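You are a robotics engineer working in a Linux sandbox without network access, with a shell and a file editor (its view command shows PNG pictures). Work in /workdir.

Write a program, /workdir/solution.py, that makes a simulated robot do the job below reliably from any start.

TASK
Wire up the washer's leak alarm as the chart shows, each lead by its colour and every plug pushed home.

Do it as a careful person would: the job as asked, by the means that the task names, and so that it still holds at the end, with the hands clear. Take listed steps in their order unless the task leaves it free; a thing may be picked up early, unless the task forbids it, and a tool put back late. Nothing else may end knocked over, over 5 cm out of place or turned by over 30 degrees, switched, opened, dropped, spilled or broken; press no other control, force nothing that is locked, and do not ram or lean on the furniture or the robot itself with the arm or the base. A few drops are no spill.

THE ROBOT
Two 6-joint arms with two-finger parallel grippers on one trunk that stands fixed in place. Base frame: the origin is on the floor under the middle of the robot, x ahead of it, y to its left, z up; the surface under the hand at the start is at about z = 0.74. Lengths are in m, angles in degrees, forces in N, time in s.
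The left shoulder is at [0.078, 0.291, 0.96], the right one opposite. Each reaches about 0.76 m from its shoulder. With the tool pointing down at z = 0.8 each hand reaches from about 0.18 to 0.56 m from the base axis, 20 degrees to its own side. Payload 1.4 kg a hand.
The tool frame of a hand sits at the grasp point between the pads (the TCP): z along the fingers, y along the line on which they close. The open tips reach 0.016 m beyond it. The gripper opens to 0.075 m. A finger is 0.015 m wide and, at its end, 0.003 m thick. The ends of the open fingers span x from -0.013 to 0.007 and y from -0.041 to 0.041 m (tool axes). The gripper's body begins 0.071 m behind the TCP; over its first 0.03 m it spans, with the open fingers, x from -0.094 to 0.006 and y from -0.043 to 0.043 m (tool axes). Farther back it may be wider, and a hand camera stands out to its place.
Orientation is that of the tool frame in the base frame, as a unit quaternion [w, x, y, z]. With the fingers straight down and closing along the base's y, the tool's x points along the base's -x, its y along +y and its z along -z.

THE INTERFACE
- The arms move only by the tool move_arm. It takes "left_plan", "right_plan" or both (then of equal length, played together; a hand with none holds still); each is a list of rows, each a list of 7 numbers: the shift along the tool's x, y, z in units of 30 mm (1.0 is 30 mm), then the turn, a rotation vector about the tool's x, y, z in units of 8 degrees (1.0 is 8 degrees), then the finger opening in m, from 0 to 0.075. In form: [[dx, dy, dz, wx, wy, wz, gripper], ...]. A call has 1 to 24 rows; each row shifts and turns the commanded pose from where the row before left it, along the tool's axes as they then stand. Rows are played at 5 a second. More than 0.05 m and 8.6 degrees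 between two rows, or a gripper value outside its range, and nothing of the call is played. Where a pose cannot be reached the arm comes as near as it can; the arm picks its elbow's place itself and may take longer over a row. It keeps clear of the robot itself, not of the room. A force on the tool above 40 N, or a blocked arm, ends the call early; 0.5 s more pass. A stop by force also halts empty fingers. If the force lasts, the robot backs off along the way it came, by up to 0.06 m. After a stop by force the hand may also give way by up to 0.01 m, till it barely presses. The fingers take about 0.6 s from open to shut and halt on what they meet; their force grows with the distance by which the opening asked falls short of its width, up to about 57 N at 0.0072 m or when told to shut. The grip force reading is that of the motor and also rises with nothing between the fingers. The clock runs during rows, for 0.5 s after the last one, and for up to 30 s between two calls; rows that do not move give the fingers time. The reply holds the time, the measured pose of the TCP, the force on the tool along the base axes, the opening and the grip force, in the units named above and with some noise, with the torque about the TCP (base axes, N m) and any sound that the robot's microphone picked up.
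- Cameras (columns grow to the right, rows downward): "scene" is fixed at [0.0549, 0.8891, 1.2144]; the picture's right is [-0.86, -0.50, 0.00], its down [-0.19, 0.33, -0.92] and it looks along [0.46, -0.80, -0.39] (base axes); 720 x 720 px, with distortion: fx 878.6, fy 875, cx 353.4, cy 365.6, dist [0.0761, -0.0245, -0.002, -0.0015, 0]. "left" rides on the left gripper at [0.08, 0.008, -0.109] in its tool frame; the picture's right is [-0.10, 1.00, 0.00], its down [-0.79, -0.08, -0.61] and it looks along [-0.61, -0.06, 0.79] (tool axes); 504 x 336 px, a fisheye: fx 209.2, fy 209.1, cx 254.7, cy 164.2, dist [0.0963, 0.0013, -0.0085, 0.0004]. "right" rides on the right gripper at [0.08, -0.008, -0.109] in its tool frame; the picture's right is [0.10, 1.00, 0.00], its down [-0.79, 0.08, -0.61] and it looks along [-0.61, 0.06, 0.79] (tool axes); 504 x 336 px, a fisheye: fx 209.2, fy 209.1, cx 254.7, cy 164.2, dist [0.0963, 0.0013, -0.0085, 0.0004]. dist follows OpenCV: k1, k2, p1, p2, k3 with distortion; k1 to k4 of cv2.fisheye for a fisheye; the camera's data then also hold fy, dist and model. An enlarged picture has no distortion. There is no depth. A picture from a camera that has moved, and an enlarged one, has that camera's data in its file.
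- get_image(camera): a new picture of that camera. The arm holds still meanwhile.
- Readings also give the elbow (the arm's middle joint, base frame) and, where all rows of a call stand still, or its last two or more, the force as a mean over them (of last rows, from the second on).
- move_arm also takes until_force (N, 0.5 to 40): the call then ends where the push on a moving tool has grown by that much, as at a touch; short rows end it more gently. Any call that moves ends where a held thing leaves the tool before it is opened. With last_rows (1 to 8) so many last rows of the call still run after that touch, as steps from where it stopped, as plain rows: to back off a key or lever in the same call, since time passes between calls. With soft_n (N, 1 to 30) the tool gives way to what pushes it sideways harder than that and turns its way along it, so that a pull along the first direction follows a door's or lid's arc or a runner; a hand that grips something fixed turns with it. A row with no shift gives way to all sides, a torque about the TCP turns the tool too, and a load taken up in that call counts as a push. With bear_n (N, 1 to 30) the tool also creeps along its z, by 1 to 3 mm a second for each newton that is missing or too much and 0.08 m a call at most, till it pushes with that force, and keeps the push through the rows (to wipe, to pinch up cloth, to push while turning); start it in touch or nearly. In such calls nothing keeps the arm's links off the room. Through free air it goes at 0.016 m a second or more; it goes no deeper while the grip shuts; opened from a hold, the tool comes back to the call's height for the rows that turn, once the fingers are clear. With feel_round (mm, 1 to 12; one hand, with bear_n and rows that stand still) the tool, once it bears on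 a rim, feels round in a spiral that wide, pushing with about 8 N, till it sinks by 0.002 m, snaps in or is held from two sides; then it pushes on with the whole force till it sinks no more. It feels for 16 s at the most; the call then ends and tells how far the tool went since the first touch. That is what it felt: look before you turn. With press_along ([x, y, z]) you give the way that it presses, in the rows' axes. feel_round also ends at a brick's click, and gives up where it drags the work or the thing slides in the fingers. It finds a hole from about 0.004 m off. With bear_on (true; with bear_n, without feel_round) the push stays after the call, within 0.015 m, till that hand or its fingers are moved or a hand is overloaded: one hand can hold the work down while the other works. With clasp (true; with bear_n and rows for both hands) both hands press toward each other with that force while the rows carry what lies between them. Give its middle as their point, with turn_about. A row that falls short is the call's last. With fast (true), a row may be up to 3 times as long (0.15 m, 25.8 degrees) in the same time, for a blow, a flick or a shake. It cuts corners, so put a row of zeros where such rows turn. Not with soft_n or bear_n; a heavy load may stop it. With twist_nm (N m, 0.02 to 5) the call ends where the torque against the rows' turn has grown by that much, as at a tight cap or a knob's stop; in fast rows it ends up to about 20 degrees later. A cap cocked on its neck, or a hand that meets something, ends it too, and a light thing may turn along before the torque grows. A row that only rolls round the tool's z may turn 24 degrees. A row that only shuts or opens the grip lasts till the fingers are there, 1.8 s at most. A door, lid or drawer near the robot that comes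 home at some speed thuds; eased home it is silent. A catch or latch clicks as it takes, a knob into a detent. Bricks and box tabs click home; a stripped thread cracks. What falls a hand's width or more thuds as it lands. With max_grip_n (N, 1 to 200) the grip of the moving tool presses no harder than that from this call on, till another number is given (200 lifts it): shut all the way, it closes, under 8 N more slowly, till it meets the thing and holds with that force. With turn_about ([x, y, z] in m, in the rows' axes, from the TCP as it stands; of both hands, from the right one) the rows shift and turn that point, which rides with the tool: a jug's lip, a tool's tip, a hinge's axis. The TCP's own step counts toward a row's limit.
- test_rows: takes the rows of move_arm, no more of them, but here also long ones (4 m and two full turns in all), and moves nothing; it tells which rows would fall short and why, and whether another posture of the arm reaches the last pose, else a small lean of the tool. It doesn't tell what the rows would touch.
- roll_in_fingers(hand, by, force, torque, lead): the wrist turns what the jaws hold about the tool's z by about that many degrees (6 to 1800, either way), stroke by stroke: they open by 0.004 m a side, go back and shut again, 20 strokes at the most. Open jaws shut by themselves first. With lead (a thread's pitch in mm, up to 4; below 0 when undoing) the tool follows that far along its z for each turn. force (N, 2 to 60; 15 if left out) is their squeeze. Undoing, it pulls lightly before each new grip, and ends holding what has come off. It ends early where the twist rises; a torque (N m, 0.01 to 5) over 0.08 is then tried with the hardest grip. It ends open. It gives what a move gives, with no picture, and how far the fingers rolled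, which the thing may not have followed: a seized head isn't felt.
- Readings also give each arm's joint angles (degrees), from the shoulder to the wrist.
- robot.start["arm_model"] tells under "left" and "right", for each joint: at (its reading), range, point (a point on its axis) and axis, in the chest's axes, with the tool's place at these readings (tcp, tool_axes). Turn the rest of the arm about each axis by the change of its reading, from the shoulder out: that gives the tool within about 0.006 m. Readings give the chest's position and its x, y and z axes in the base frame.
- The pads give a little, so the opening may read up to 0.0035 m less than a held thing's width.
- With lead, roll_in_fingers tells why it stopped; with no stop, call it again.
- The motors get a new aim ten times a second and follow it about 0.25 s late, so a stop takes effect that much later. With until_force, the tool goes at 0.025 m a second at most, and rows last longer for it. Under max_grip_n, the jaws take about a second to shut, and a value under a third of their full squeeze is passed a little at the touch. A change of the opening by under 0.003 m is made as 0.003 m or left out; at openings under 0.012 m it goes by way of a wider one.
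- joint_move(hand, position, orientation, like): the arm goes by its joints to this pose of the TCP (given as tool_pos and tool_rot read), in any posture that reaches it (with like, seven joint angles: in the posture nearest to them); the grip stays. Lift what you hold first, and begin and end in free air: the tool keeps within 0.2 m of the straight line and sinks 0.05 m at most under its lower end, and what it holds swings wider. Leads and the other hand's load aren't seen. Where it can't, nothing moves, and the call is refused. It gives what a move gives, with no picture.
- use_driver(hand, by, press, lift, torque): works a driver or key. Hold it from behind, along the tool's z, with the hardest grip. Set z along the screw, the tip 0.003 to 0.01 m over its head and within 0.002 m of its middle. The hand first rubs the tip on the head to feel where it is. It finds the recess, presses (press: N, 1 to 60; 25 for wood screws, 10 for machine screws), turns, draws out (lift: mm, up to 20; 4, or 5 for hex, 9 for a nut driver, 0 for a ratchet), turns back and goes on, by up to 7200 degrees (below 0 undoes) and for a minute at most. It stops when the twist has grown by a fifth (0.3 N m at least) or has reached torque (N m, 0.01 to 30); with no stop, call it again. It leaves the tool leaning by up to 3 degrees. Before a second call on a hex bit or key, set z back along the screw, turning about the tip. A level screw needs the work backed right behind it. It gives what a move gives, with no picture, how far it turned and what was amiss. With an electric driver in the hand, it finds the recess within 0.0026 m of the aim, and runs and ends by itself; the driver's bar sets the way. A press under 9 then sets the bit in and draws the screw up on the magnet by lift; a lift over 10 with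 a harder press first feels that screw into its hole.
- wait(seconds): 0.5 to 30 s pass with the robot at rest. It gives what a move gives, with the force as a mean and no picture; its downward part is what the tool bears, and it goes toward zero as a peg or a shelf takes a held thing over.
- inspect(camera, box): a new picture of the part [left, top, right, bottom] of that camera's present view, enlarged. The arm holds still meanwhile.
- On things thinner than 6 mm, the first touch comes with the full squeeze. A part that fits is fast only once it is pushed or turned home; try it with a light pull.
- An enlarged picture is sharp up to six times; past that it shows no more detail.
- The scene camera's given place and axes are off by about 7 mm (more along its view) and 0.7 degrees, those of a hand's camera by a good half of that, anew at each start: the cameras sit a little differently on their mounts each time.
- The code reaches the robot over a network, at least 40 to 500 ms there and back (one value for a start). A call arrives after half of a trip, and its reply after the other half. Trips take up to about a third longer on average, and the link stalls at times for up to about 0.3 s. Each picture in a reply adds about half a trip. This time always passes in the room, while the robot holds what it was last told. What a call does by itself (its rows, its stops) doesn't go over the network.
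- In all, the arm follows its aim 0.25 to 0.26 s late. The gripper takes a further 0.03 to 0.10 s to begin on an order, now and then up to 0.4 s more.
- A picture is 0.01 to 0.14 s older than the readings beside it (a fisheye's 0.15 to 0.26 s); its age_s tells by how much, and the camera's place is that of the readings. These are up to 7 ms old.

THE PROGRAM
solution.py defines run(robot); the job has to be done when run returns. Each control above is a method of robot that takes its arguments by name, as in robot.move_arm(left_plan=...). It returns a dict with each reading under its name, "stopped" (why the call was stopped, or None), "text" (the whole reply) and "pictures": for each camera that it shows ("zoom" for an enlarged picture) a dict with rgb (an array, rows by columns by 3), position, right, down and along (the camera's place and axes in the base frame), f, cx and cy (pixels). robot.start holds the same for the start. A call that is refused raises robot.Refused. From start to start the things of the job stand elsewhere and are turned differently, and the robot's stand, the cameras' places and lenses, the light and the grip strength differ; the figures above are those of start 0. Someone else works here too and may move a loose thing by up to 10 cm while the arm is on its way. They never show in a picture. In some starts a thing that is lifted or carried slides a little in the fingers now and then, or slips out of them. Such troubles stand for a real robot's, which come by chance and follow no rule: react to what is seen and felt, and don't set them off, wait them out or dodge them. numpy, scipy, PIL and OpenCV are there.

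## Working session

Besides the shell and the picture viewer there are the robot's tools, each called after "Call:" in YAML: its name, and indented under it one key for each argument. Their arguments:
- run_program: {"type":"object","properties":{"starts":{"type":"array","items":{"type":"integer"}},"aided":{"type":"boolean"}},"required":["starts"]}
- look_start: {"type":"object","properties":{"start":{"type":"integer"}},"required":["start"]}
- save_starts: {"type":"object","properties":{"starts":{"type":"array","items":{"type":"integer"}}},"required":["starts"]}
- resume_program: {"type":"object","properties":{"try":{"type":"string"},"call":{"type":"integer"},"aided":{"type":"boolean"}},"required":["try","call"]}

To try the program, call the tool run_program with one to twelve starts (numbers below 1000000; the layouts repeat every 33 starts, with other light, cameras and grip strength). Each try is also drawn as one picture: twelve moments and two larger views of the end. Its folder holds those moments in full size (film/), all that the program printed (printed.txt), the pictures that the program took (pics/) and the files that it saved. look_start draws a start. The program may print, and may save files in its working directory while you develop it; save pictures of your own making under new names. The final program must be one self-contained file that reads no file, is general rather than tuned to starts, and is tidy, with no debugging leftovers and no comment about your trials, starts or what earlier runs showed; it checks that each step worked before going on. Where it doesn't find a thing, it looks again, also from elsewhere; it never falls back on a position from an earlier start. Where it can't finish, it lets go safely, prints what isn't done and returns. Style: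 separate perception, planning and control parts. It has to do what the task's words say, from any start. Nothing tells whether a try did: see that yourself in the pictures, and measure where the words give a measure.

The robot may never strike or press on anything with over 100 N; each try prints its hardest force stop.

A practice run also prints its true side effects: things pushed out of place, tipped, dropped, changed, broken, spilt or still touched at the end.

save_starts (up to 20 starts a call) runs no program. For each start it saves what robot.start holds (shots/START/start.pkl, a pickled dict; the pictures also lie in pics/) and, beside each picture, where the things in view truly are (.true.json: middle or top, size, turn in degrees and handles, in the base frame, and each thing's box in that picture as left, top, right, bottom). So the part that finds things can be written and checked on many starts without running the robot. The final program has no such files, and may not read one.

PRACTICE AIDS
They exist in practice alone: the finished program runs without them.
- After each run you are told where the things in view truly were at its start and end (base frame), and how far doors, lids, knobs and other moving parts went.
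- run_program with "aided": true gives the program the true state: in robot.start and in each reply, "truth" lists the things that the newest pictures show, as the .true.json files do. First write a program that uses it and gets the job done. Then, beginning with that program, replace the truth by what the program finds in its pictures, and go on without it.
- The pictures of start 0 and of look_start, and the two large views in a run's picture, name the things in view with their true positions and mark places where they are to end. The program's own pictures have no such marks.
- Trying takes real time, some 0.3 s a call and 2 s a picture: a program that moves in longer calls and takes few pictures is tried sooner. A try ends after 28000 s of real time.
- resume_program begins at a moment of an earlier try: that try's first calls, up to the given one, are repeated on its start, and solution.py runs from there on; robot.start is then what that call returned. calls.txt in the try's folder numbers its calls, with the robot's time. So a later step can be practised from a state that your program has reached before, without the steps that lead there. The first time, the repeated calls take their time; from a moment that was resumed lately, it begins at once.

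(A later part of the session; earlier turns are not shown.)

```bash
cd /workdir; cat src/g_arm.py; cat dev/hook.py; cat dev/lib.py dev/steps.py dev/brief.sh dev/pics.py dev/ed.py dev/build.sh
```

```text
# ======================================================================================
# Control
# ======================================================================================

ROW_SHIFT, ROW_TURN, MOST_ROWS = 0.03, np.radians(8), 24
WIDE_OPEN = 0.075
MOST_SAG = np.radians(1.5)
FRICTION = np.radians([0.17, 0.75, 0.4, 0.5, 0.4, 0.35])  # how far a joint trails its command


class Setback(Exception):
    """A step did not work out; the job goes on from a new look."""


class Stopped(Setback):
    """The robot ended a move early."""


class Arm:
    """Moves one arm in terms of its joint readings and takes its pictures."""

    def __init__(self, robot, side):
        self.robot, self.side = robot, side
        self.hand = Hand(robot.start, side)
        self.chain, self.sounds = self.hand.chain, []
        self.note(robot.start)
        self.aim, self.opening = self.q, WIDE_OPEN
        self.sag, self.friction = np.zeros(6), FRICTION.copy()
        self.lens = Picture(robot.start["pictures"][side])
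        self.gain = white_balance(self.lens)

    @property
    def pose(self):
        return self.hand.pose(self.q)

    @property
    def snapped(self):
        return self.sounds[-1:] == ["snap"]

    def note(self, reply):
        q = np.radians(np.array(reply[self.side + "_joint angles"])[JOINTS])
        pose, slopes = self.chain.slopes(q)
        self.q = q + np.linalg.pinv(slopes[3:]) @ (np.array(reply[self.side + "_tool_pos"]) - pose.p)
        self.width = reply[self.side + "_gripper_width"]

    def call(self, control, **arguments):
        """Uses one of the robot's controls and notes what was heard meanwhile."""
        try:
            reply = control(**arguments)
        except self.robot.Refused as refusal:
            raise Setback(f"the robot refused: {refusal}") from refusal
        for line in reply["text"].splitlines():
            if line.startswith("heard"):
                self.sounds += re.findall("snap|pop", line.replace("click", "snap"))
        return reply

    def rows(self, path):
        """The rows that lead the command through these joint angles, with the angles reached by each."""
        rows, q, pose = [], self.aim, self.chain.pose(self.aim)
        for goal in path:
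            whole = self.chain.pose(goal).minus(pose)
            count = int(max(np.linalg.norm(whole[3:]) / 0.046, np.linalg.norm(whole[:3]) / ROW_TURN)) + 1
            for q_next in np.linspace(q, goal, count + 1)[1:]:
                following = self.chain.pose(q_next)
                step = pose.inv @ following
                rows.append((np.r_[step.p / ROW_SHIFT, rotvec(step.R) / ROW_TURN, self.opening].tolist(), q_next))
                q, pose = q_next, following
        return rows

    def follow(self, path):
        """Plays the commands. Raises Stopped if the robot ends the move early."""
        rows = self.rows(path)
        for first in range(0, len(rows), MOST_ROWS):
            part = rows[first:first + MOST_ROWS]
            reply = self.call(self.robot.move_arm, **{self.side + "_plan": [row for row, _ in part]})
            self.note(reply)
            self.aim = part[-1][1]
            if reply["stopped"]:
                self.restart("now the measured one" in reply["stopped"])
                raise Stopped(reply["stopped"].split(";")[0])

    def restart(self, known):
        """Makes the command equal to where the arm is."""
        self.aim = self.q
        if not known:
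            pose, like = self.chain.pose(self.q), np.insert(np.degrees(self.q), 2, 0.0)
            self.note(self.call(self.robot.joint_move, hand=self.side, position=pose.p.tolist(), like=like.tolist(),
                                orientation=np.roll(Rotation.from_matrix(pose.R).as_quat(), 1).tolist()))

    def lead(self, q_from, q_to):
        """How far the command has to run ahead for the joints to come from one place to the other."""
        change = q_to - q_from
        return np.where(np.abs(change) > np.radians(0.07), self.sag + self.friction * np.sign(change),
                        np.clip(self.aim - self.q, self.sag - self.friction, self.sag + self.friction))

    def move(self, goals, step=0.035, rest=0, free=True):
        """Goes in straight lines through these joint readings; free says that nothing is touched at the end."""
        path = [self.q]
        for goal in goals:
            path += self.hand.line(path[-1], goal, step)
        commands = [b + self.lead(a, b) for a, b in zip(path, path[1:])]
        before, way = self.q, np.sign(path[-1] - path[-2])
        self.follow(commands + commands[-1:] * rest)
        lag = self.aim - self.q
        if free and np.abs(lag - self.sag).max() > np.radians(6):
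            self.restart(False)
            raise Setback(f"the {self.side} arm did not get where it was sent")
        if free:
            moved = np.abs(self.q - before) > np.radians(0.25)
            surprise = np.where(moved, lag - self.sag - self.friction * way, 0.0)
            self.friction = np.clip(self.friction + 0.1 * surprise * way, 0.4 * FRICTION, 2.5 * FRICTION)
            sag = np.clip(self.sag + 0.5 * surprise, lag - 1.3 * self.friction, lag + 1.3 * self.friction)
            self.sag = np.clip(sag, -MOST_SAG, MOST_SAG)

    def joints(self, pose):
        q = self.hand.solve(pose, self.q, 0.02)
        if q is None:
            q = self.hand.solve(pose, None, 0.02)
        if q is None:
            raise Setback(f"a place is out of the {self.side} arm's reach")
        return q

    def reach(self, *poses, **options):
        self.move([self.joints(pose) for pose in poses], **options)

    def settle(self, pose, tolerance, tries=4, step=0.012):
        """Corrects until the fingers are within tolerance (along the base axes) of the pose."""
        for _ in range(tries):
            if (np.abs(self.pose.p - pose.p) < tolerance).all():
                break
            self.reach(pose, step=step, rest=1)

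    def press(self, steps, point, direction):
        """Passes through poses, each with a force along a direction at a point of the finger frame."""
        commands, q = [], self.q
        for pose, force in steps:
            before, q = q, self.joints(pose)
            commands.append(q + self.sag + self.friction * np.sign(q - before) * (force == 0)
                            + self.hand.strain(q, pose(point), force * direction))
        if not all(self.chain.allows(command, 0.0) for command in commands):
            raise Setback(f"the {self.side} arm cannot press so hard there")
        self.follow(commands)

    def grip(self, opening):
        if opening and not self.opening:
            with suppress(Stopped):
                self.follow([self.q] * 2)  # the robot forgets a pending push as the fingers open
            self.aim = self.q
        self.opening = opening
        for _ in range(3):
            with suppress(Stopped):
                return self.follow([self.aim] * 2)
        raise Setback(f"the {self.side} fingers are hindered")

    def look(self, points=None, margin=4):
        """An enlarged picture that shows these points (base frame) as far as possible, or else the whole view."""
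        height, width = self.lens.rgb.shape[:2]
        box = [0, 0, width, height]
        if points is not None:
            uv = self.lens.pixels(self.hand.camera(self.q).inv(points))
            low, high = np.clip([uv.min(0) - margin, uv.max(0) + margin], 0, [width, height])
            half = np.minimum(np.maximum((high - low) / 2, max(42, 0.2 * (high - low).max())), [width / 2, height / 2])
            middle = np.clip((low + high) / 2, half, [width, height] - half)
            box = [int(v) for v in np.r_[middle - half, middle + half]]
        picture = Picture(self.call(self.robot.inspect, camera=self.side, box=box)["pictures"]["zoom"])
        picture.q = self.chain.solve(picture.read @ self.hand.mount.inv, self.q, -1.0)
        picture.pose = self.hand.camera(picture.q)
        picture.balanced = balanced(picture.rgb, self.gain)
        picture.fingers, picture.opening = self.hand.fingers, self.width
        return picture




# ---------------------------------------------------------------- dev hook
import pickle, traceback, builtins
np.set_printoptions(precision=4, suppress=True, linewidth=170)
def ypr(R): return Rotation.from_matrix(R).as_euler('ZYX',degrees=True).round(1)
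_LAST=[None]; _PUSH=[]; _LOG=[]; _N=[0]; _F=open('log.txt','w'); _CALL=[0,0.]; _SUM=[]
def log(*a): _F.write(f'[{_CALL[0]} p{_N[0]}] '+' '.join(str(x) for x in a)+'\n'); _F.flush()
def print(*a): log('PRINT',*a); _SUM.append(' '.join(str(x) for x in a).replace('Trying again: the ','')[:45])
def mm(v): return (np.asarray(v)/MM).round(1)
def _pack(o):
    if isinstance(o,Pose): return ('pose',o.R,o.p)
    if isinstance(o,Picture): return ('pic',o.serial)
    if isinstance(o,tuple) and hasattr(o,'_fields'): return {k:_pack(v) for k,v in zip(o._fields,o) if k not in('view','hand')}
    if isinstance(o,(list,tuple)): return [_pack(v) for v in o]
    if isinstance(o,Solid): return ('solid',o.pose.R,o.pose.p,np.array([o.low,o.high])/MM)
    if isinstance(o,(Hand,Arm)): return o.side
    if isinstance(o,(TopView,Job,Scene)) or callable(o): return None
    return o
def _wrap(owner,name,show=None,store=True,before=None):
    f=owner[name] if isinstance(owner,dict) else getattr(owner,name)
    static=not isinstance(owner,dict) and isinstance(owner.__dict__[name],staticmethod)
    def g(*a,**k):
        if before: log(name,before(*a,**k))
        r=f(*a,**k)
        if store: _LOG.append((name,_CALL[0],_pack(a),_pack(r)))
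        if show:
            t=show(r,*a,**k)
            if t is not None: log(' ',name,t)
        return r
    if isinstance(owner,dict): owner[name]=g
    else: setattr(owner,name,staticmethod(g) if static else g)
_look=Arm.look
def _l(self,*a,**k):
    P=_look(self,*a,**k); _N[0]+=1; P.serial=_N[0]
    _LOG.append(('look',_CALL[0],P.serial,self.side,self.gain,{k:_pack(v) for k,v in P.__dict__.items() if k not in('rgb','balanced')})); return P
Arm.look=_l
G=globals()
_wrap(G,'fit_fingers',lambda r,p,t,o:None if r is None and log('NO FINGERS') else mm(r.p-t.p) if r else None)
_wrap(G,'locate_face',lambda r,*a:'NONE' if r is None else f'{len(r.marks)} marks {[m[-6:] for m in r.marks if m in SOCKETS]} e {r.error:.2f}')
_wrap(G,'fit_held',lambda r,p,c,t,g:f'{mm(r.pose.p)} {ypr(r.pose.R)[1]} from {mm(g.p)} {ypr(g.R)[1]} q {r.front:.2f} {r.rear:.2f} {r.seen:.2f} dtip {mm((g.inv@r.pose)([.014,0,0])-[.014,0,0])}')
_wrap(G,'measure_plug',lambda r,p,c,g,*a:f'{r.p} {ypr(r.R)} d {mm(r.p-g.p)}')
_wrap(G,'measure_gap',lambda r,*a:'NONE' if r is None else mm(r))
_wrap(TopView,'__init__')
_wrap(Job,'survey',lambda r,j,p,*a:f"{p[:2].round(2)} "+'; '.join(f'{s.colour[:3]} {s.middle[0]:.3f},{s.middle[1]:.3f} {np.degrees(wrap(s.yaw)):.0f} s{s.score:.2f} c{j.scene.trouble(s,body_of(s)):.2f}' for s in j.fresh if s.view is j.scene.views[0] and j.scene.sockets(s.colour)),False)
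def _g(g): return f'{g.hand.side} {g.handle.point[:2].round(3)} yaw {np.degrees(wrap(g.yaw)):.0f} tilt {np.degrees(g.tilt):.0f} behind {g.handle.behind:.3f}'
_wrap(Job,'connect',None,False,lambda j,c,g,s:f'===== {c} -> {s} '+_g(g))
_wrap(Job,'shift',None,False,lambda j,c,g,f,p:(_SUM.append('shift '+c),f'===== {c} '+_g(g)+' TO '+_g(f)[5:-20]+f' plug {p[:2].round(2)}')[1])
_wrap(Job,'push_again',None,False,lambda j,c,s:(_SUM.append('again '+s),f'===== {c} {s}')[1])
_wrap(Arm,'grip',lambda r,a,o:f'w {mm(a.width)} z {mm(a.pose.p[2]-TABLE_Z)} F {_LAST[0][a.side+"_wrist_force"]}' if o==0 else None,False)
_wrap(Arm,'settle',lambda r,a,p,t,**k:f'{mm(a.pose.p-p.p)} {np.degrees(a.pose.minus(p)[:3]).round(1)}',False)
_wrap(Job,'wiggle',lambda r,a,h,p,s,f,*x:_PUSH.append(f'{f:.0f}'+'!,'*a.snapped) or f'F {f} {a.sounds} encgap {mm(-(s.inv@a.pose@h.pose).p[0])} w {mm(a.width)}',False)
_wrap(Job,'sight_seat',lambda r,j,a,h,s:f'front {mm((r.inv@a.pose@h.pose).p)} tip {mm((r.inv@a.pose@h.pose)([PIN_LENGTH[h.colour]*MM,0,0])[1:])} yp {ypr((r.inv@a.pose@h.pose).R)[:2]}',False)
class _P(pickle.Pickler):
    def persistent_id(s,o):
        if isinstance(o,type) and G.get(o.__name__) is o and o.__module__==Job.__module__: return 'C'+o.__name__
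        if isinstance(o,_Robot): return 'R'
        if isinstance(o,TopView): return 'N'
def snapshot(tag,*a):
    with open(f'state{_CALL[0]}{tag}.pkl','wb') as f: _P(f).dump((JOB,a))
def restore(path,robot):
    global JOB
    class U(pickle.Unpickler):
        def persistent_load(s,i): return G[i[1:]] if i[0]=='C' else robot if i=='R' else None
    JOB,a=U(open(path,'rb')).load(); JOB.scene.views=[]; JOB.fresh=[]; return JOB,a
def _snap(name):
    f=getattr(Job,name)
    def g(s,*a): snapshot(name,*a); return f(s,*a)
    setattr(Job,name,g)
for _n in('press_home','step','enter'): _snap(_n)
class _Robot:
    def __init__(s,r): s.r=r; s.start=r.start; s.Refused=r.Refused
    def __getattr__(s,n):
        f=getattr(s.r,n)
        def g(**k):
            o=f(**k); _CALL[0]+=1; _LAST[0]=o; _CALL[1]=o.get('clock',0)
            if n=='inspect' and o.get('truth') and _TRUTH[0]:
                T=o['truth']; T=T['things'] if isinstance(T,dict) else T
                T=[t for t in T if t['name']==_TRUTH[0]+' plug']
                if T: t=max(T,key=lambda t:t['centre'][2]-abs(t['centre'][1]-_TRUTH[1])); log('   TRUE',t['centre'],'yaw',t['yaw']+90,'tilt',t['tilt'],t['foot_top_z'])
                _TRUTH[0]=None
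            if n!='inspect':
                x=[l for l in o['text'].split('\n') if not l.startswith(('left','right','chest','clock','heard','stop')) or l.startswith(('left hand','right hand'))]
                if x or o['stopped']: log('  ROBOT',n,(o['stopped'] or '')[:90],x)
            return o
        return g
_TRUTH=[None,0]
_lah=Job.look_at_held
def _l2(arm,h):
    _TRUTH[:]=h.colour,arm.pose.p[1]; g=h.pose; r=_lah(arm,h); P=arm.pose@h.pose
    log('   hold',mm(h.pose.p),ypr(h.pose.R)[1],'moved',mm((g.inv@h.pose).p),'setback',mm((P([-.0135,0,0])-arm.pose(FINGER_TIP))@P.R[:,0]),ypr(P.R)[:2]); return r
Job.look_at_held=staticmethod(_l2)
_run=run
MOST_STEPS=26
_wrap(G,'read_chart',lambda r,p,c:f'{c.p} {r is not None}',False)
def run(robot):
    global JOB
    init=Job.__init__
    def i2(s,r):
        global JOB
        JOB=s; init(s,r)
    Job.__init__=i2
    try: _run(_Robot(robot))
    except BaseException: builtins.print(traceback.format_exc()[-900:]); log(traceback.format_exc())
    st={k:v for k,v in robot.start.items() if k!='pictures'}
    pickle.dump((st,_LOG,None if JOB.scene is None else JOB.scene.calibration.state),open('log.pkl','wb'))
    builtins.print('pushes',' '.join(p for p in _PUSH if '!' in p),'home',sum(JOB.scene.plugged.values()) if JOB.scene else None,'|',' | '.join(_SUM)[:400])
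import glob,pickle,sys,time
exec(''.join(open(f).read() for f in sorted(glob.glob('/workdir/src/*.py'))))
np.set_printoptions(precision=4, suppress=True, linewidth=170)
sys.path.insert(0,'/workdir/dev')
from sheet import sheet
def bgr(im): return cv2.cvtColor(np.ascontiguousarray(im),cv2.COLOR_RGB2BGR)
def ypr(R): return Rotation.from_matrix(R).as_euler('ZYX',degrees=True).round(2)
def draw_plug(P,plug,im=None,col=(0,255,255),k=2):
    im=cv2.resize(bgr(P.rgb),None,fx=k,fy=k,interpolation=cv2.INTER_CUBIC) if im is None else im
    pts,_=plug_outline(P,plug)
    for u in P.pixels(plug(pts)): cv2.circle(im,tuple(((u+.5)*k*16-8).round().astype(int)),16,col,-1,cv2.LINE_AA,4)
    u=P.pixels(plug([.014,0,0])); cv2.drawMarker(im,tuple(((u+.5)*k).astype(int)),(255,0,255),cv2.MARKER_CROSS,10)
    return im
def revive(d):
    P=Picture.__new__(Picture); P.__dict__.update(d)
    for k in ('read','pose','fingers'): setattr(P,k,Pose(*d[k]))
    return P
def load_survey(path):
    S=pickle.load(open(path,'rb')); out={}
    for k,d in S.items():
        if k in('start','state'): out[k]=d; continue
        side='left' if k.startswith('left') else 'right'
        P=out[k]=revive(d); P.side=side
        P.balanced=balanced(P.rgb,white_balance(Picture(S['start']['pictures'][side])))
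    return out
def up(P): return bgr(P.balanced.astype('uint8'))[::-1,::-1].copy()
def grid(ims,path,cols,w,h,names=None):
    rows=(len(ims)+cols-1)//cols; out=np.full((rows*h,cols*w,3),60,'uint8')
    for i,im in enumerate(ims):
        s=min(w/im.shape[1],h/im.shape[0]); im=cv2.resize(im,(int(im.shape[1]*s),int(im.shape[0]*s)),interpolation=cv2.INTER_AREA if s<1 else cv2.INTER_CUBIC)
        if im.ndim==2: im=cv2.cvtColor(im,cv2.COLOR_GRAY2BGR)
        y,x=i//cols*h,i%cols*w; out[y:y+im.shape[0],x:x+im.shape[1]]=im
        if names: cv2.putText(out,str(names[i]),(x+3,y+14),0,.5,(255,0,255),2)
    cv2.imwrite(path,out)
COLS={'blue':(255,80,0),'red':(0,0,255),'yellow':(0,200,255),'green':(0,160,0),'black':(0,0,0)}
def draw_top(V,plugs=None):
    im=bgr((V.rgb*(.35+.65*V.shown[...,None])).astype('uint8'))
    px=lambda p:tuple(((p[:2]-V.origin)/MM).round().astype(int))
    for c in COLS:
        for s in (V.plugs(c) if plugs is None else [p for p in plugs if p.colour==c]):
            cv2.arrowedLine(im,px(s.middle),px(s.middle+.035*heading(s.yaw)),(255,0,255),1,cv2.LINE_AA)
            for p in V.trace(c,s.middle-.022*heading(s.yaw),s.yaw+np.pi,.2): cv2.circle(im,px(p),1,(255,255,255),-1)
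    return np.ascontiguousarray(im.transpose(1,0,2)[::-1,::-1])
class Run:
    def __init__(s,name):
        s.dir=glob.glob(f'/workdir/runs/{name}')[0]; s.start,s.log,s.state=pickle.load(open(s.dir+'/log.pkl','rb'))
        s.files=sorted(glob.glob(s.dir+'/pics/*zoom.png')); s.meta={e[2]:e for e in s.log if e[0]=='look'}; s.off=len(s.files)-len(s.meta)
    def pic(s,n):
        _,call,_,side,gain,d=s.meta[n]; P=Picture.__new__(Picture); P.__dict__.update({k:s.un(v) for k,v in d.items()})
        P.rgb=cv2.imread(s.files[n-1+s.off])[...,::-1].copy(); P.balanced=balanced(P.rgb,gain); P.side=side; P.call=call; return P
    def un(s,o):
        if isinstance(o,tuple):
            if o[0]=='pose': return Pose(o[1],o[2])
            if o[0]=='pic': return s.pic(o[1])
            if o[0]=='solid': return Solid(Pose(o[1],o[2]),o[3])
        if isinstance(o,list): return [s.un(v) for v in o]
        if isinstance(o,dict): return {k:s.un(v) for k,v in o.items()}
        return o
    def calls(s,name,pics=None):
        def ser(a):
            for v in a:
                if isinstance(v,tuple) and v[0]=='pic': return v[1]
                if isinstance(v,list) and ser(v): return ser(v)
        for e in s.log:
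            if e[0]==name and (pics is None or ser(e[2]) in pics): yield ser(e[2]),s.un(e[2]),s.un(e[3])
def crop_plug(P,plug,k=2,half=30):
    im=draw_plug(P,plug,k=k); c=P.pixels(plug([-.012,0,0]))*k; h=int(half*MM*P.focal[0]/plug.p[2]*k)
    return cv2.getRectSubPix(im,(2*h,2*h),tuple(map(float,c)))[::-1,::-1].copy()
# usage: steps.py RUN first_call last_call : top views with planned actions
exec(open('/workdir/dev/lib.py').read())
R=Run(sys.argv[1]); c0,c1=int(sys.argv[2]),int(sys.argv[3])
views={n:a for n,a,_ in R.calls('__init__') if a[3]>.1}
ims=[];names=[];last=None
for l in open(R.dir+'/log.txt'):
    m=re.match(r'\[(\d+) p(\d+)\]\s+(.*)',l)
    if not m: continue
    c,n,t=int(m[1]),int(m[2]),m[3]
    if t.startswith('survey'):
        last=[n,t] if last is None or re.search(r' s\d',t) else last
    if ('=====' in t and 'push_again' not in t or 'cannot be taken' in t or 'no loose' in t) and c0<=c<=c1 and last:
        a=views[last[0]]; V=TopView(*a[1:]); k=2
        im=bgr((V.rgb*(.45+.55*V.shown[...,None])).astype('uint8')); im=cv2.resize(im,None,fx=k,fy=k)
        px=lambda p:tuple(((np.array(p[:2])-V.origin)/MM*k).round().astype(int))
        for x,y,yaw in re.findall(r'(-?[\d.]+),(-?[\d.]+) (-?\d+) s',last[1]):
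            p=np.array([float(x),float(y),0]); cv2.arrowedLine(im,px(p),px(p+.03*heading(np.radians(float(yaw)))),(255,255,255),1,cv2.LINE_AA)
        G=re.findall(r'\[\s*(-?[\d.]+)\s+(-?[\d.]+)\s*\] yaw (-?\d+)',t)
        for (x,y,yaw),col in zip(G,((255,0,255),(255,255,0))):
            p=np.array([float(x),float(y),0]); h=heading(np.radians(float(yaw))); s=heading(np.radians(float(yaw)+90))
            for q in (1,-1): cv2.arrowedLine(im,px(p+q*.013*s-.012*h),px(p+q*.013*s+.006*h),col,2,cv2.LINE_AA)
        m=re.search(r'plug \[\s*(-?[\d.]+)\s+(-?[\d.]+)',t)
        if m: cv2.circle(im,px([float(m[1]),float(m[2])]),10,(255,255,0),2)
        im=np.ascontiguousarray(im.transpose(1,0,2)[::-1,::-1])[100:-160,80:-80]
        ims.append(im); names.append(f'{c} p{last[0]} '+' '.join(t.replace('=====','').split()[:3]))
    if '=====' in t: last=None
grid(ims[:12],'view/a.png',4,400,348,names)
#!/bin/sh
# brief view of a run's log
grep -E "${2:-=====|grip w|sight_seat|wiggle|PRINT|ROBOT|measure_gap|Error}" /workdir/runs/$1/log.txt | cut -c1-${3:-125} | sed -E 's/ +/ /g; s/sight_seat //'
exec(open('/workdir/dev/lib.py').read())
R=Run(sys.argv[1]); ns=[int(a) for a in sys.argv[2:]]
c=min(len(ns),5 if len(ns)>8 else 4); w=1600//max(c,3)
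grid([up(R.pic(n)) for n in ns],'view/a.png',c,w,w,ns)
def sub(path,old,new,count=1):
    s=open(path).read(); assert old in s,(path,old[:60]); open(path,'w').write(s.replace(old,new,count))
def between(path,a,b,new):
    s=open(path).read(); i=s.index(a); j=s.index(b,i) if b else len(s); open(path,'w').write(s[:i]+new+s[j:])
#!/bin/sh
cd /workdir; cat src/*.py "$@" > solution.py; python -m py_compile solution.py && wc -l solution.py
```

```bash
cd /workdir; cat src/d_plug.py; ls runs | tail -20; ls runs/037_start0 | head -50
```

```text
# ======================================================================================
# Perception: colours, plugs and fingers
# ======================================================================================

TABLE_COLOUR = np.array([205.0, 190.0, 155.0])
HUES = {"blue": (220, 30, 0.30), "green": (128, 38, 0.28), "red": (2, 13, 0.50), "yellow": (47, 9, 0.58),
        "orange": (24, 9, 0.68)}  # middle and spread of the hue, least saturation


def ramp(value, middle, width):
    return np.clip(0.5 + (value - middle) / width, 0, 1)


def likeness(rgb, colour):
    """How much (0 to 1) white-balanced pixels look like a lead of this colour."""
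    hue, saturation, value = np.moveaxis(cv2.cvtColor(rgb.astype(np.float32) / 255, cv2.COLOR_RGB2HSV), -1, 0)
    if colour == "black":
        sheen = ramp(-value, -0.66, 0.14) * ramp(-saturation, -0.16, 0.05)
        return np.maximum(ramp(-value, -0.36, 0.14) * ramp(-saturation * value, -0.15, 0.06), sheen)
    middle, spread, least = HUES[colour]
    off = np.abs((hue - middle + 180) % 360 - 180)
    return ramp(-off, -spread, 6) * ramp(saturation, least, 0.16) * ramp(value, 0.28 if colour == "yellow" else 0.1, 0.1)


def table_likeness(rgb):
    """How much (0 to 1) white-balanced pixels look like the bare table."""
    total = rgb.sum(-1) + 1.0
    tint = np.abs(rgb / total[..., None] - TABLE_COLOUR / TABLE_COLOUR.sum()).max(-1)
    return (ramp(-tint, -0.035, 0.02) * ramp(total, 300, 60)).astype(np.float32)


def balanced(rgb, gain):
    """The picture under the camera's gains, made as bright as usual where it shows enough of the table."""
    rgb = rgb * gain
    few = rgb[::6, ::6]
    table = few[table_likeness(few) > 0.9]
    if len(table) > 0.3 * few[..., 0].size:
        rgb *= TABLE_COLOUR / np.median(table, 0)
    return np.minimum(rgb, 255).astype(np.float32)


def white_balance(picture):
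    """Gains for red, green and blue that give the table its usual colour in a picture from above it."""
    below = picture.pose.p[:2] + np.random.default_rng(0).uniform([0.03, -0.2], [0.2, 0.2], (3000, 2))
    uv = picture.pixels(picture.pose.inv(np.c_[below, np.full(len(below), TABLE_Z)]))
    colours = sample(picture.rgb, uv[picture.inside(uv)][None])[0].astype(float)
    brightness = colours.sum(1)
    return TABLE_COLOUR / np.median(colours[brightness > 0.7 * np.percentile(brightness, 80)], 0)


def find_edges(picture, colour, uv, normals, reach):
    """Along each outward normal, how far off (pixels) the colour's region ends, and whether it does."""
    step, side = 0.5, 8
    along = np.arange(-reach - side * step, reach + side * step + 0.01, step)
    tangents = normals[:, ::-1] * [1, -1]
    line = uv[:, None] + along[None, :, None] * normals[:, None]
    rgb = np.mean([sample(picture.balanced, line + k * tangents[:, None]) for k in (-1, 0, 1)], 0)
    total = np.cumsum(np.pad(likeness(rgb, colour), ((0, 0), (1, 0))), 1)
    at = np.arange(side, len(along) - side)
    drop = ((total[:, at] - total[:, at - side]) - (total[:, at + side + 1] - total[:, at + 1])) / side
    rough = at[np.argmax(drop - 0.15 * np.abs(along[at]) / reach, 1)]
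    slope = np.linalg.norm(np.gradient(cv2.GaussianBlur(rgb, (7, 1), 1.2), axis=1), axis=2)
    near = rough[:, None] + np.arange(-4, 5)
    strength = np.take_along_axis(slope, near, 1)
    strength = np.maximum(strength - 0.6 * strength.max(1, keepdims=True), 0) + 1e-9
    offsets = (strength * along[near]).sum(1) / strength.sum(1)
    return offsets, (drop.max(1) > 0.45) & picture.inside(uv, 5)


def rim(picture, plug, profile):
    """The outline of a turned part: points in the plug's frame, their outward normals, and its polygon."""
    angles = np.linspace(0, 2 * np.pi, 60, endpoint=False)
    points = np.array([(s, r * np.cos(a), r * np.sin(a)) for s, r in profile for a in angles]) * MM
    uv = picture.pixels(plug(points)).astype(np.float32)
    order = cv2.convexHull(uv, returnPoints=False)[:, 0]
    order = np.r_[order, order[0]]
    length = np.r_[0, np.cumsum(np.linalg.norm(np.diff(uv[order], axis=0), axis=1))]

    def resample(values, where):
        return np.column_stack([np.interp(where % length[-1], length, column) for column in values[order].T])

    where = np.linspace(0, length[-1], 100 if profile is PLUG_PROFILE else 40, endpoint=False)
    normals = unit((resample(uv, where + 1) - resample(uv, where - 1))[:, ::-1] * [1, -1])
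    normals *= np.sign(((resample(uv, where) - uv.mean(0)) * normals).sum(1, keepdims=True))
    return resample(points, where), normals, uv[order]


def plug_outline(picture, plug):
    """Where a plug in this pose (in the camera) would stand out from its background."""
    def clear_of(polygon, points):
        return np.array([cv2.pointPolygonTest(polygon, tuple(p), True) < -2 for p in picture.pixels(plug(points))])

    body, body_normals, body_polygon = rim(picture, plug, PLUG_PROFILE)
    relief, relief_normals, _ = rim(picture, plug, RELIEF_PROFILE)
    tail = rim(picture, plug, [RELIEF_PROFILE[0], (-36.0, 3.3), (-60.0, 5.0)])[2]
    keep_body = clear_of(tail, body)
    keep_relief = clear_of(body_polygon, relief) & (relief[:, 0] > -35.5 * MM)
    return np.r_[body[keep_body], relief[keep_relief]], np.r_[body_normals[keep_body], relief_normals[keep_relief]]


def body_ends(points):
    """Which points of a plug's outline belong to the front and to the rear end of its body."""
    behind = -points[:, 0] / MM
    return behind < 0.8, (behind > BODY_LENGTH - 1.5) & (behind < BODY_LENGTH + 0.1)


PlugFit = namedtuple("PlugFit", "pose front rear seen")


def fit_plug(picture, colour, guess, prior, visible=None, reaches=(4.0, 2.0, 1.0, 0.6)):
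    """Fits the plug's outline to the picture; prior gives further residuals for a pose.

    Tells also which share of the front end, of the rear end and of the whole outline was matched.
    """
    plug = guess
    for reach in reaches:
        points, normals = plug_outline(picture, plug)
        if visible is not None:
            keep = visible(plug(points))
            points, normals = points[keep], normals[keep]
        if len(points) < 12:
            return PlugFit(plug, 0.0, 0.0, 0.0)
        per_mm = picture.focal[0] * MM / plug.p[2]
        uv = picture.pixels(plug(points))
        offsets, found = find_edges(picture, colour, uv, normals, max(reach * per_mm, 2.0))
        target = uv + offsets[:, None] * normals
        noise = max(0.2 * per_mm, 0.7) * max(reach, 1.0)

        def moved(change, start=plug):
            return Pose(start.R @ rot([0, *change[:2]]), start.p + change[2:])

        def misses(change):
            return ((picture.pixels(moved(change)(points)) - target) * normals).sum(1) / noise

        def cost(change):
            miss = misses(change)[found]
            return np.r_[0.5 * miss / np.sqrt(1 + (miss / 2) ** 2), prior(moved(change)), change / 0.3]

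        change = least_squares(cost, np.zeros(5), x_scale=[0.02] * 2 + [0.001] * 3, method="lm").x
        good = found & (np.abs(misses(change)) < 2.2)
        plug = moved(change)
    return PlugFit(plug, *(float(good[end].sum() / max(end.sum(), 1)) for end in body_ends(points)), float(good.mean()))


def fit_fingers(picture, tool, opening):
    """The tool's true pose in the camera, from the outline of the open fingers; None if it is not plain."""
    corners = np.array(FINGER_EDGE)
    edge = np.vstack([np.linspace(a, b, n)[1:-1] for a, b, n in zip(corners, corners[1:], (22, 12))])
    outward = np.gradient(edge, axis=0)[:, ::-1] * [-1, 1]
    edge, outward = np.r_[edge, [(1.6, 16.0)] * 3], np.r_[unit(outward), [(0.0, 1.0)] * 3]
    points = np.array([(FINGER_BACK, s * (opening / MM / 2 + y), z) for s in (1, -1) for y, z in edge]) * MM
    outward = np.array([(0.0, s * y, z) for s in (1, -1) for y, z in outward]) * MM
    for reach in (10.0, 5.0, 2.5, 1.0, 0.7):
        uv = picture.pixels(tool(points))
        along = unit(picture.pixels(tool(points + np.cross(outward, [1, 0, 0]))) - uv)
        normals = along[:, ::-1] * [1, -1]
        normals *= np.sign(((picture.pixels(tool(points + outward)) - uv) * normals).sum(1, keepdims=True))
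        per_mm = picture.focal[0] * MM / tool.p[2]
        offsets, found = find_edges(picture, "black", uv, normals, reach * per_mm)

        def misses(shift, start=tool):
            return (((picture.pixels(start(points) + shift) - uv) * normals).sum(1) - offsets) / per_mm

        shift = least_squares(lambda s: np.r_[misses(s)[found] / (0.15 * reach), s / 0.02], np.zeros(3),
                              loss="cauchy", x_scale=MM).x
        good = found & (np.abs(misses(shift)) < 0.4)
        tool = tool.shifted(shift)
    return tool if good.reshape(2, -1).mean(1).min() > 0.6 else None


def between_fingers(picture, tool, points):
    """Which points (camera frame) of a held plug are seen free of the fingers."""
    eye, spots = tool.inv.p, tool.inv(points)
    back = eye + (spots - eye) * ((FINGER_BACK * MM - eye[0]) / (spots[:, :1] - eye[0]))
    gap = (BODY_RADIUS - 1.2) * MM
    covered = (spots[:, 0] < FINGER_BACK * MM) & (back[:, 2] < 17 * MM) & (np.abs(back[:, 1]) > gap)
    return ~covered & (np.abs(spots[:, 1]) < gap)


def held_pose(x, z, pitch):
    """A plug between the pads: its body's middle at x, z (tool frame), its pin at this angle from -x towards z."""
    axis = np.array([-np.cos(pitch), 0.0, np.sin(pitch)])
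    return Pose(np.column_stack([axis, [0, 1, 0], np.cross(axis, [0, 1, 0])]),
                np.array([x, 0.0, z]) + axis * BODY_LENGTH / 2 * MM)


def fit_held(picture, colour, tool, guess):
    """The pose (tool frame) of a plug in the shut fingers, from its two ends.

    The fingers shade it, so the ends are found as sharp changes of colour of the right shape.
    """
    smooth = cv2.GaussianBlur(np.sqrt(picture.balanced / 255) * 255, (0, 0), 1.0)
    slopes = [cv2.Sobel(smooth, cv2.CV_32F, dx, 1 - dx) / 8 for dx in (1, 0)]
    own = cv2.GaussianBlur(np.maximum(likeness(picture.balanced, colour), 0.7 * likeness(picture.balanced, "black")),
                           (0, 0), 1.5)
    middle = guess([-BODY_LENGTH / 2 * MM, 0, 0])
    start = np.array([middle[0], middle[2], np.arctan2(guess.R[2, 0], -guess.R[0, 0])])
    sight = unit(middle - tool.inv.p)[[0, 2]]
    per_mm = picture.focal[0] * MM / tool(middle)[2]

    def pose_of(v):
        across, deeper, turn, sideways = v
        x, z = start[:2] + deeper * sight + across * np.array([-sight[1], sight[0]])
        return held_pose(x, z, start[2] + turn).shifted([0, sideways, 0])

    def outline(v):
        plug = tool @ pose_of(v)
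        points, normals = plug_outline(picture, plug)
        keep = np.logical_or(*body_ends(points)) & between_fingers(picture, tool, plug(points))
        return points[keep], normals[keep], picture.pixels(plug(points[keep]))

    def edginess(uv, normals):
        slope = sum(sample(s, uv) * normals[..., k, None] for k, s in enumerate(slopes))
        drop = sample(own, uv - 3 * normals) - sample(own, uv + 3 * normals)
        return np.sqrt(np.minimum(np.linalg.norm(slope, axis=2), 25) / 25) * np.clip(0.55 + 0.7 * drop, 0.1, 1)

    best, best_score = None, -1.0
    shifts = np.arange(-7, 7.01, 0.25) * MM
    for turn in np.radians(np.arange(-15, 15.01, 1.0)):
        points, normals, uv = outline((0, 0, turn, 0))
        front = points[:, 0] > -10 * MM
        if min(front.sum(), (~front).sum()) < 3:
            continue
        motion = (picture.pixels((tool @ pose_of((MM, 0, turn, 0)))(points)) - uv) / MM
        value = edginess(uv + shifts[:, None, None] * motion, normals[None])
        score = value[:, front].mean(1) + value[:, ~front].mean(1) - (shifts / 0.03) ** 2 - (turn / 0.6) ** 2
        if score.max() > best_score:
            best, best_score = np.array([shifts[score.argmax()], 0, turn, 0]), score.max()
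    if best is None:
        return PlugFit(guess, 0.0, 0.0, 0.0)
    for reach in (0.7, 0.5, 0.4):
        points, normals, uv = outline(best)
        along = np.linspace(-reach, reach, 21) * per_mm
        value = edginess(uv[None] + along[:, None, None] * normals[None], normals[None])
        found = value.max(0) > 0.2
        sharp = np.linalg.norm(sum(sample(s, uv[None] + along[:, None, None] * normals[None]) * normals[:, k, None]
                                   for k, s in enumerate(slopes)), axis=2) * (value > 0.6 * value.max(0))
        sharp = np.maximum(sharp - 0.75 * sharp.max(0), 0) + 1e-9
        target = uv + ((sharp * along[:, None]).sum(0) / sharp.sum(0))[:, None] * normals

        def misses(v):
            return ((picture.pixels((tool @ pose_of(v))(points)) - target) * normals).sum(1) / per_mm

        def cost(v):
            miss = misses(v)[found] / 0.2
            return np.r_[0.5 * miss / np.sqrt(1 + (miss / 2) ** 2), v / [0.01, 0.001, 0.3, 0.0004]]

        best = least_squares(cost, best, x_scale=[MM, MM, 0.02, MM], method="lm").x
    good, front = found & (np.abs(misses(best)) < 0.3), points[:, 0] > -10 * MM
    return PlugFit(pose_of(best), *(float(good[part].sum() / max(part.sum(), 1)) for part in (front, ~front)),
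                   float(best_score / 2))


class Hold:
    """A plug in the shut fingers. Its height and pitch are known from the grasp; pictures tell the rest."""

    LOOKS_RAISED = np.radians(2.4)  # the pitch that the shading of a plug's ends feigns

    def __init__(self, colour, pose):
        self.colour, self.pose, self.looked = colour, pose, None

    def update(self, picture):
        """Takes in a close picture and tells whether the plug was plain in it."""
        fit = fit_held(picture, self.colour, picture.fingers, self.looked or self.pose)
        if min(fit.front, fit.rear) < 0.5:
            return False
        tail = np.array([-BODY_LENGTH * MM, 0, 0])
        if self.looked is None:
            turn = (self.pose.inv @ fit.pose).R[2, 0] - self.LOOKS_RAISED
            eye, rear = self.pose.inv([picture.fingers.inv.p, fit.pose(tail)])
            rear = self.pose([rear[0] + (eye[0] - rear[0]) * rear[2] / (rear[2] - eye[2]), rear[1], 0])
            least = np.radians(4.0)
        else:
            turn = (self.looked.inv @ fit.pose).R[2, 0]
            rear = self.pose(tail) + fit.pose(tail) - self.looked(tail)
            least = np.radians(1.7)
        axes = self.pose.R @ rot([0, -turn * (abs(turn) > least), 0])
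        self.pose, self.looked = Pose(axes, rear - axes @ tail), fit.pose
        return True

    def entangled(self, picture):
        """Whether another lead's cable is caught between the fingers above the plug."""
        top = patch(range(-26, 1), (1, 3)) + BODY_RADIUS * MM * UP
        rgb = sample(picture.balanced, picture.pixels((picture.fingers @ self.pose)(top))[None])
        return any(likeness(rgb, other).mean() > 0.08 for other in COLOURS if other not in (self.colour, "black"))


def spot_siren(picture):
    """Roughly where the orange siren stands (base frame), or None."""
    xs, ys = np.arange(0.3, 0.8, 0.004), np.arange(-0.55, 0.35, 0.004)
    grid = np.stack(np.broadcast_arrays(xs[:, None], ys[None], TABLE_Z + 0.055), -1)
    uv = picture.pixels(picture.pose.inv(grid))
    orange = cv2.GaussianBlur(likeness(sample(picture.balanced, uv), "orange") * picture.inside(uv), (0, 0), 5)
    _, best, _, (column, row) = cv2.minMaxLoc(orange)
    return grid[row, column] if best > 0.25 else None


030_start1
031_start0
032_start0
033_start0
033_start1
033_start2
034_start2
035_start2
036_start0
036_start1
036_start2
036_start5
037_start0
037_start3
037_start4
037_start5
037_start6
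037_start7
037_start8
037_start9
calls.txt
film
film.png
log.pkl
log.txt
pics
printed.txt
solution.py
state129enter.pkl
state140press_home.pkl
state146step.pkl
state163enter.pkl
state173press_home.pkl
state182step.pkl
state199step.pkl
state211enter.pkl
state222press_home.pkl
state26step.pkl
state275press_home.pkl
state281step.pkl
state297step.pkl
state312step.pkl
state328step.pkl
state344step.pkl
state35enter.pkl
state360step.pkl
state376step.pkl
state396step.pkl
state412step.pkl
state429step.pkl
state445step.pkl
state461step.pkl
state478step.pkl
state48press_home.pkl
state493step.pkl
state509step.pkl
state525step.pkl
state541step.pkl
state54step.pkl
state557step.pkl
state561step.pkl
state68enter.pkl
state81press_home.pkl
state87step.pkl
```

```bash
cd /workdir; for s in 7 8; do echo == $s; dev/brief.sh 037_start$s '=====|PRINT' 150; done
```

```text
== 7
[23 p11] connect ===== yellow -> controller siren left [0.377 0.004] yaw 16 tilt 30 behind 0.000
[88 p37] connect ===== yellow -> controller siren left [ 0.42 -0.077] yaw -52 tilt 30 behind 0.000
[123 p51] shift ===== yellow left [0.44 0.168] yaw -20 tilt 15 behind 0.060 TO [0.395 0.112] yaw -20 plug [0.45 0.09]
[139 p54] connect ===== yellow -> siren left [0.417 0.071] yaw -76 tilt 30 behind 0.000
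[203 p82] connect ===== blue -> controller cold left [0.432 0.2 ] yaw -4 tilt 30 behind 0.000
[233 p95] connect ===== blue -> cold valve left [0.453 0.31 ] yaw 8 tilt 30 behind 0.000
[290 p122] shift ===== green left [0.406 0.127] yaw 8 tilt 15 behind 0.040 TO [0.387 0.166] yaw 8 plug [0.43 0.17]
[306 p125] connect ===== green -> controller sensor left [0.433 0.177] yaw 12 tilt 30 behind 0.000
[344 p140] shift ===== green left [0.422 0.037] yaw 3 tilt 15 behind 0.040 TO [ 0.409 -0.03 ] yaw 3 plug [ 0.45 -0.03]
[359 p143] connect ===== green -> sensor right [ 0.452 -0.037] yaw -20 tilt 30 behind 0.000
[409 p160] shift ===== red left [0.584 0.508] yaw -24 tilt 36 behind 0.140 TO [0.363 0.554] yaw -13 plug [0.5 0.52]
[429 p164] connect ===== red -> hot valve left [0.478 0.532] yaw 8 tilt 30 behind 0.000
[489 p189] connect ===== red -> hot valve left [0.495 0.308] yaw -8 tilt 36 behind 0.000
[539 p206] connect ===== red -> hot valve left [0.494 0.319] yaw 0 tilt 36 behind 0.000
[579 p223] connect ===== red -> hot valve left [0.492 0.317] yaw 0 tilt 30 behind 0.000
[640 p246] shift ===== red left [0.459 0.368] yaw 55 tilt 30 behind 0.060 TO [0.371 0.399] yaw -5 plug [0.43 0.42]
[656 p249] shift ===== red left [0.425 0.368] yaw 46 tilt 15 behind 0.040 TO [0.408 0.34 ] yaw -14 plug [0.45 0.34]
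[674 p252] shift ===== red left [0.404 0.351] yaw 4 tilt 15 behind 0.070 TO [0.349 0.437] yaw -35 plug [0.41 0.4 ]
[694 p256] shift ===== red left [0.342 0.357] yaw -16 tilt 15 behind 0.050 TO [0.357 0.402] yaw -16 plug [0.41 0.4 ]
[714 p260] shift ===== red left [0.358 0.379] yaw -38 tilt 15 behind 0.050 TO [0.377 0.417] yaw -8 plug [0.43 0.42]
[730 p263] shift ===== red left [0.361 0.385] yaw -43 tilt 15 behind 0.050 TO [0.359 0.403] yaw 17 plug [0.41 0.42]
[746 p266] shift ===== red left [0.347 0.38 ] yaw -23 tilt 15 behind 0.060 TO [0.347 0.409] yaw 7 plug [0.41 0.42]
[762 p269] shift ===== red left [0.344 0.402] yaw -6 tilt 15 behind 0.060 TO [0.388 0.411] yaw 24 plug [0.45 0.42]
[779 p272] connect ===== red -> controller hot left [0.431 0.416] yaw 12 tilt 30 behind 0.000
[857 p308] shift ===== red left [0.411 0.218] yaw 33 tilt 15 behind 0.060 TO [0.393 0.185] yaw 3 plug [0.45 0.18]
[879 p314] shift ===== red left [0.394 0.232] yaw 40 tilt 15 behind 0.040 TO [0.412 0.202] yaw 10 plug [0.45 0.2 ]
[896 p316] PRINT Not done: the black plug at controller power, the black plug at battery, the red plug at controller hot
== 8
[24 p11] connect ===== yellow -> controller siren left [0.462 0.118] yaw -20 tilt 30 behind 0.000
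[64 p28] connect ===== yellow -> siren left [0.433 0.027] yaw -28 tilt 30 behind 0.000
[127 p53] connect ===== black -> battery right [ 0.477 -0.181] yaw 16 tilt 30 behind 0.000
[169 p68] shift ===== black right [ 0.465 -0.243] yaw -28 tilt 15 behind 0.040 TO [ 0.407 -0.044] yaw 2 plug [ 0.45 -0.04]
[185 p71] shift ===== black left [ 0.408 -0.044] yaw 20 tilt 15 behind 0.050 TO [ 0.399 -0.092] yaw -10 plug [ 0.45 -0.1 ]
[205 p75] shift ===== black right [ 0.399 -0.106] yaw -16 tilt 15 behind 0.050 TO [ 0.339 -0.133] yaw -16 plug [ 0.39 -0.14]
[226 p80] shift ===== black left [ 0.337 -0.132] yaw -54 tilt 15 behind 0.060 TO [ 0.349 -0.113] yaw 6 plug [ 0.41 -0.1 ]
[248 p85] shift ===== black left [ 0.364 -0.124] yaw -29 tilt 15 behind 0.060 TO [ 0.391 -0.084] yaw -29 plug [ 0.45 -0.1 ]
[265 p88] shift ===== black right [ 0.441 -0.109] yaw -20 tilt 15 behind 0.000 TO [ 0.388 -0.143] yaw -20 plug [ 0.39 -0.14]
[285 p93] shift ===== black left [ 0.3 -0.069] yaw -74 tilt 15 behind 0.130 TO [0.32 0.038] yaw -69 plug [ 0.37 -0.08]
[307 p98] connect ===== black -> controller power left [ 0.349 -0.082] yaw -68 tilt 30 behind 0.000
[341 p110] connect ===== blue -> controller cold left [0.36 0.236] yaw 20 tilt 30 behind 0.000
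[371 p123] shift ===== blue left [0.394 0.132] yaw -32 tilt 15 behind 0.000 TO [0.422 0.198] yaw -2 plug [0.42 0.2 ]
[386 p126] shift ===== blue left [0.432 0.183] yaw -12 tilt 15 behind 0.000 TO [0.44 0.318] yaw -12 plug [0.44 0.32]
[402 p129] shift ===== blue left [0.448 0.32 ] yaw 40 tilt 30 behind 0.000 TO [0.439 0.378] yaw 10 plug [0.44 0.38]
[419 p132] shift ===== blue left [0.437 0.38 ] yaw 60 tilt 30 behind 0.000 TO [0.437 0.438] yaw 0 plug [0.44 0.44]
[434 p135] shift ===== blue left [0.417 0.332] yaw 60 tilt 15 behind 0.040 TO [0.398 0.421] yaw 0 plug [0.44 0.42]
[450 p138] shift ===== blue left [0.427 0.366] yaw 68 tilt 15 behind 0.000 TO [0.438 0.418] yaw 8 plug [0.44 0.42]
[465 p141] shift ===== blue left [0.395 0.281] yaw 66 tilt 15 behind 0.100 TO [0.281 0.334] yaw 13 plug [0.38 0.36]
[481 p144] shift ===== blue left [0.372 0.213] yaw 61 tilt 15 behind 0.120 TO [0.303 0.511] yaw -8 plug [0.34 0.4 ]
[491 p146] PRINT Trying again: the left arm did not get where it was sent
[497 p147] shift ===== blue left [0.462 0.407] yaw 8 tilt 30 behind 0.000 TO [0.437 0.458] yaw 8 plug [0.44 0.46]
[512 p150] shift ===== blue left [0.441 0.454] yaw 36 tilt 30 behind 0.000 TO [0.438 0.398] yaw 6 plug [0.44 0.4 ]
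[527 p153] shift ===== blue left [0.439 0.398] yaw 12 tilt 15 behind 0.000 TO [0.437 0.438] yaw 12 plug [0.44 0.44]
[542 p156] shift ===== blue left [0.443 0.433] yaw 28 tilt 30 behind 0.000 TO [0.437 0.478] yaw -2 plug [0.44 0.48]
[557 p159] shift ===== blue left [0.437 0.472] yaw 44 tilt 15 behind 0.000 TO [0.438 0.418] yaw 14 plug [0.44 0.42]
[572 p162] shift ===== blue left [0.439 0.417] yaw 16 tilt 15 behind 0.000 TO [0.437 0.458] yaw 16 plug [0.44 0.46]
[586 p164] PRINT Not done: the green plug at controller sensor, the green plug at sensor, the red plug at controller hot, the red plug at hot valve, t
```

```bash
cd /workdir; python dev/steps.py 037_start7 0 2000; echo done
```

```text
done
```

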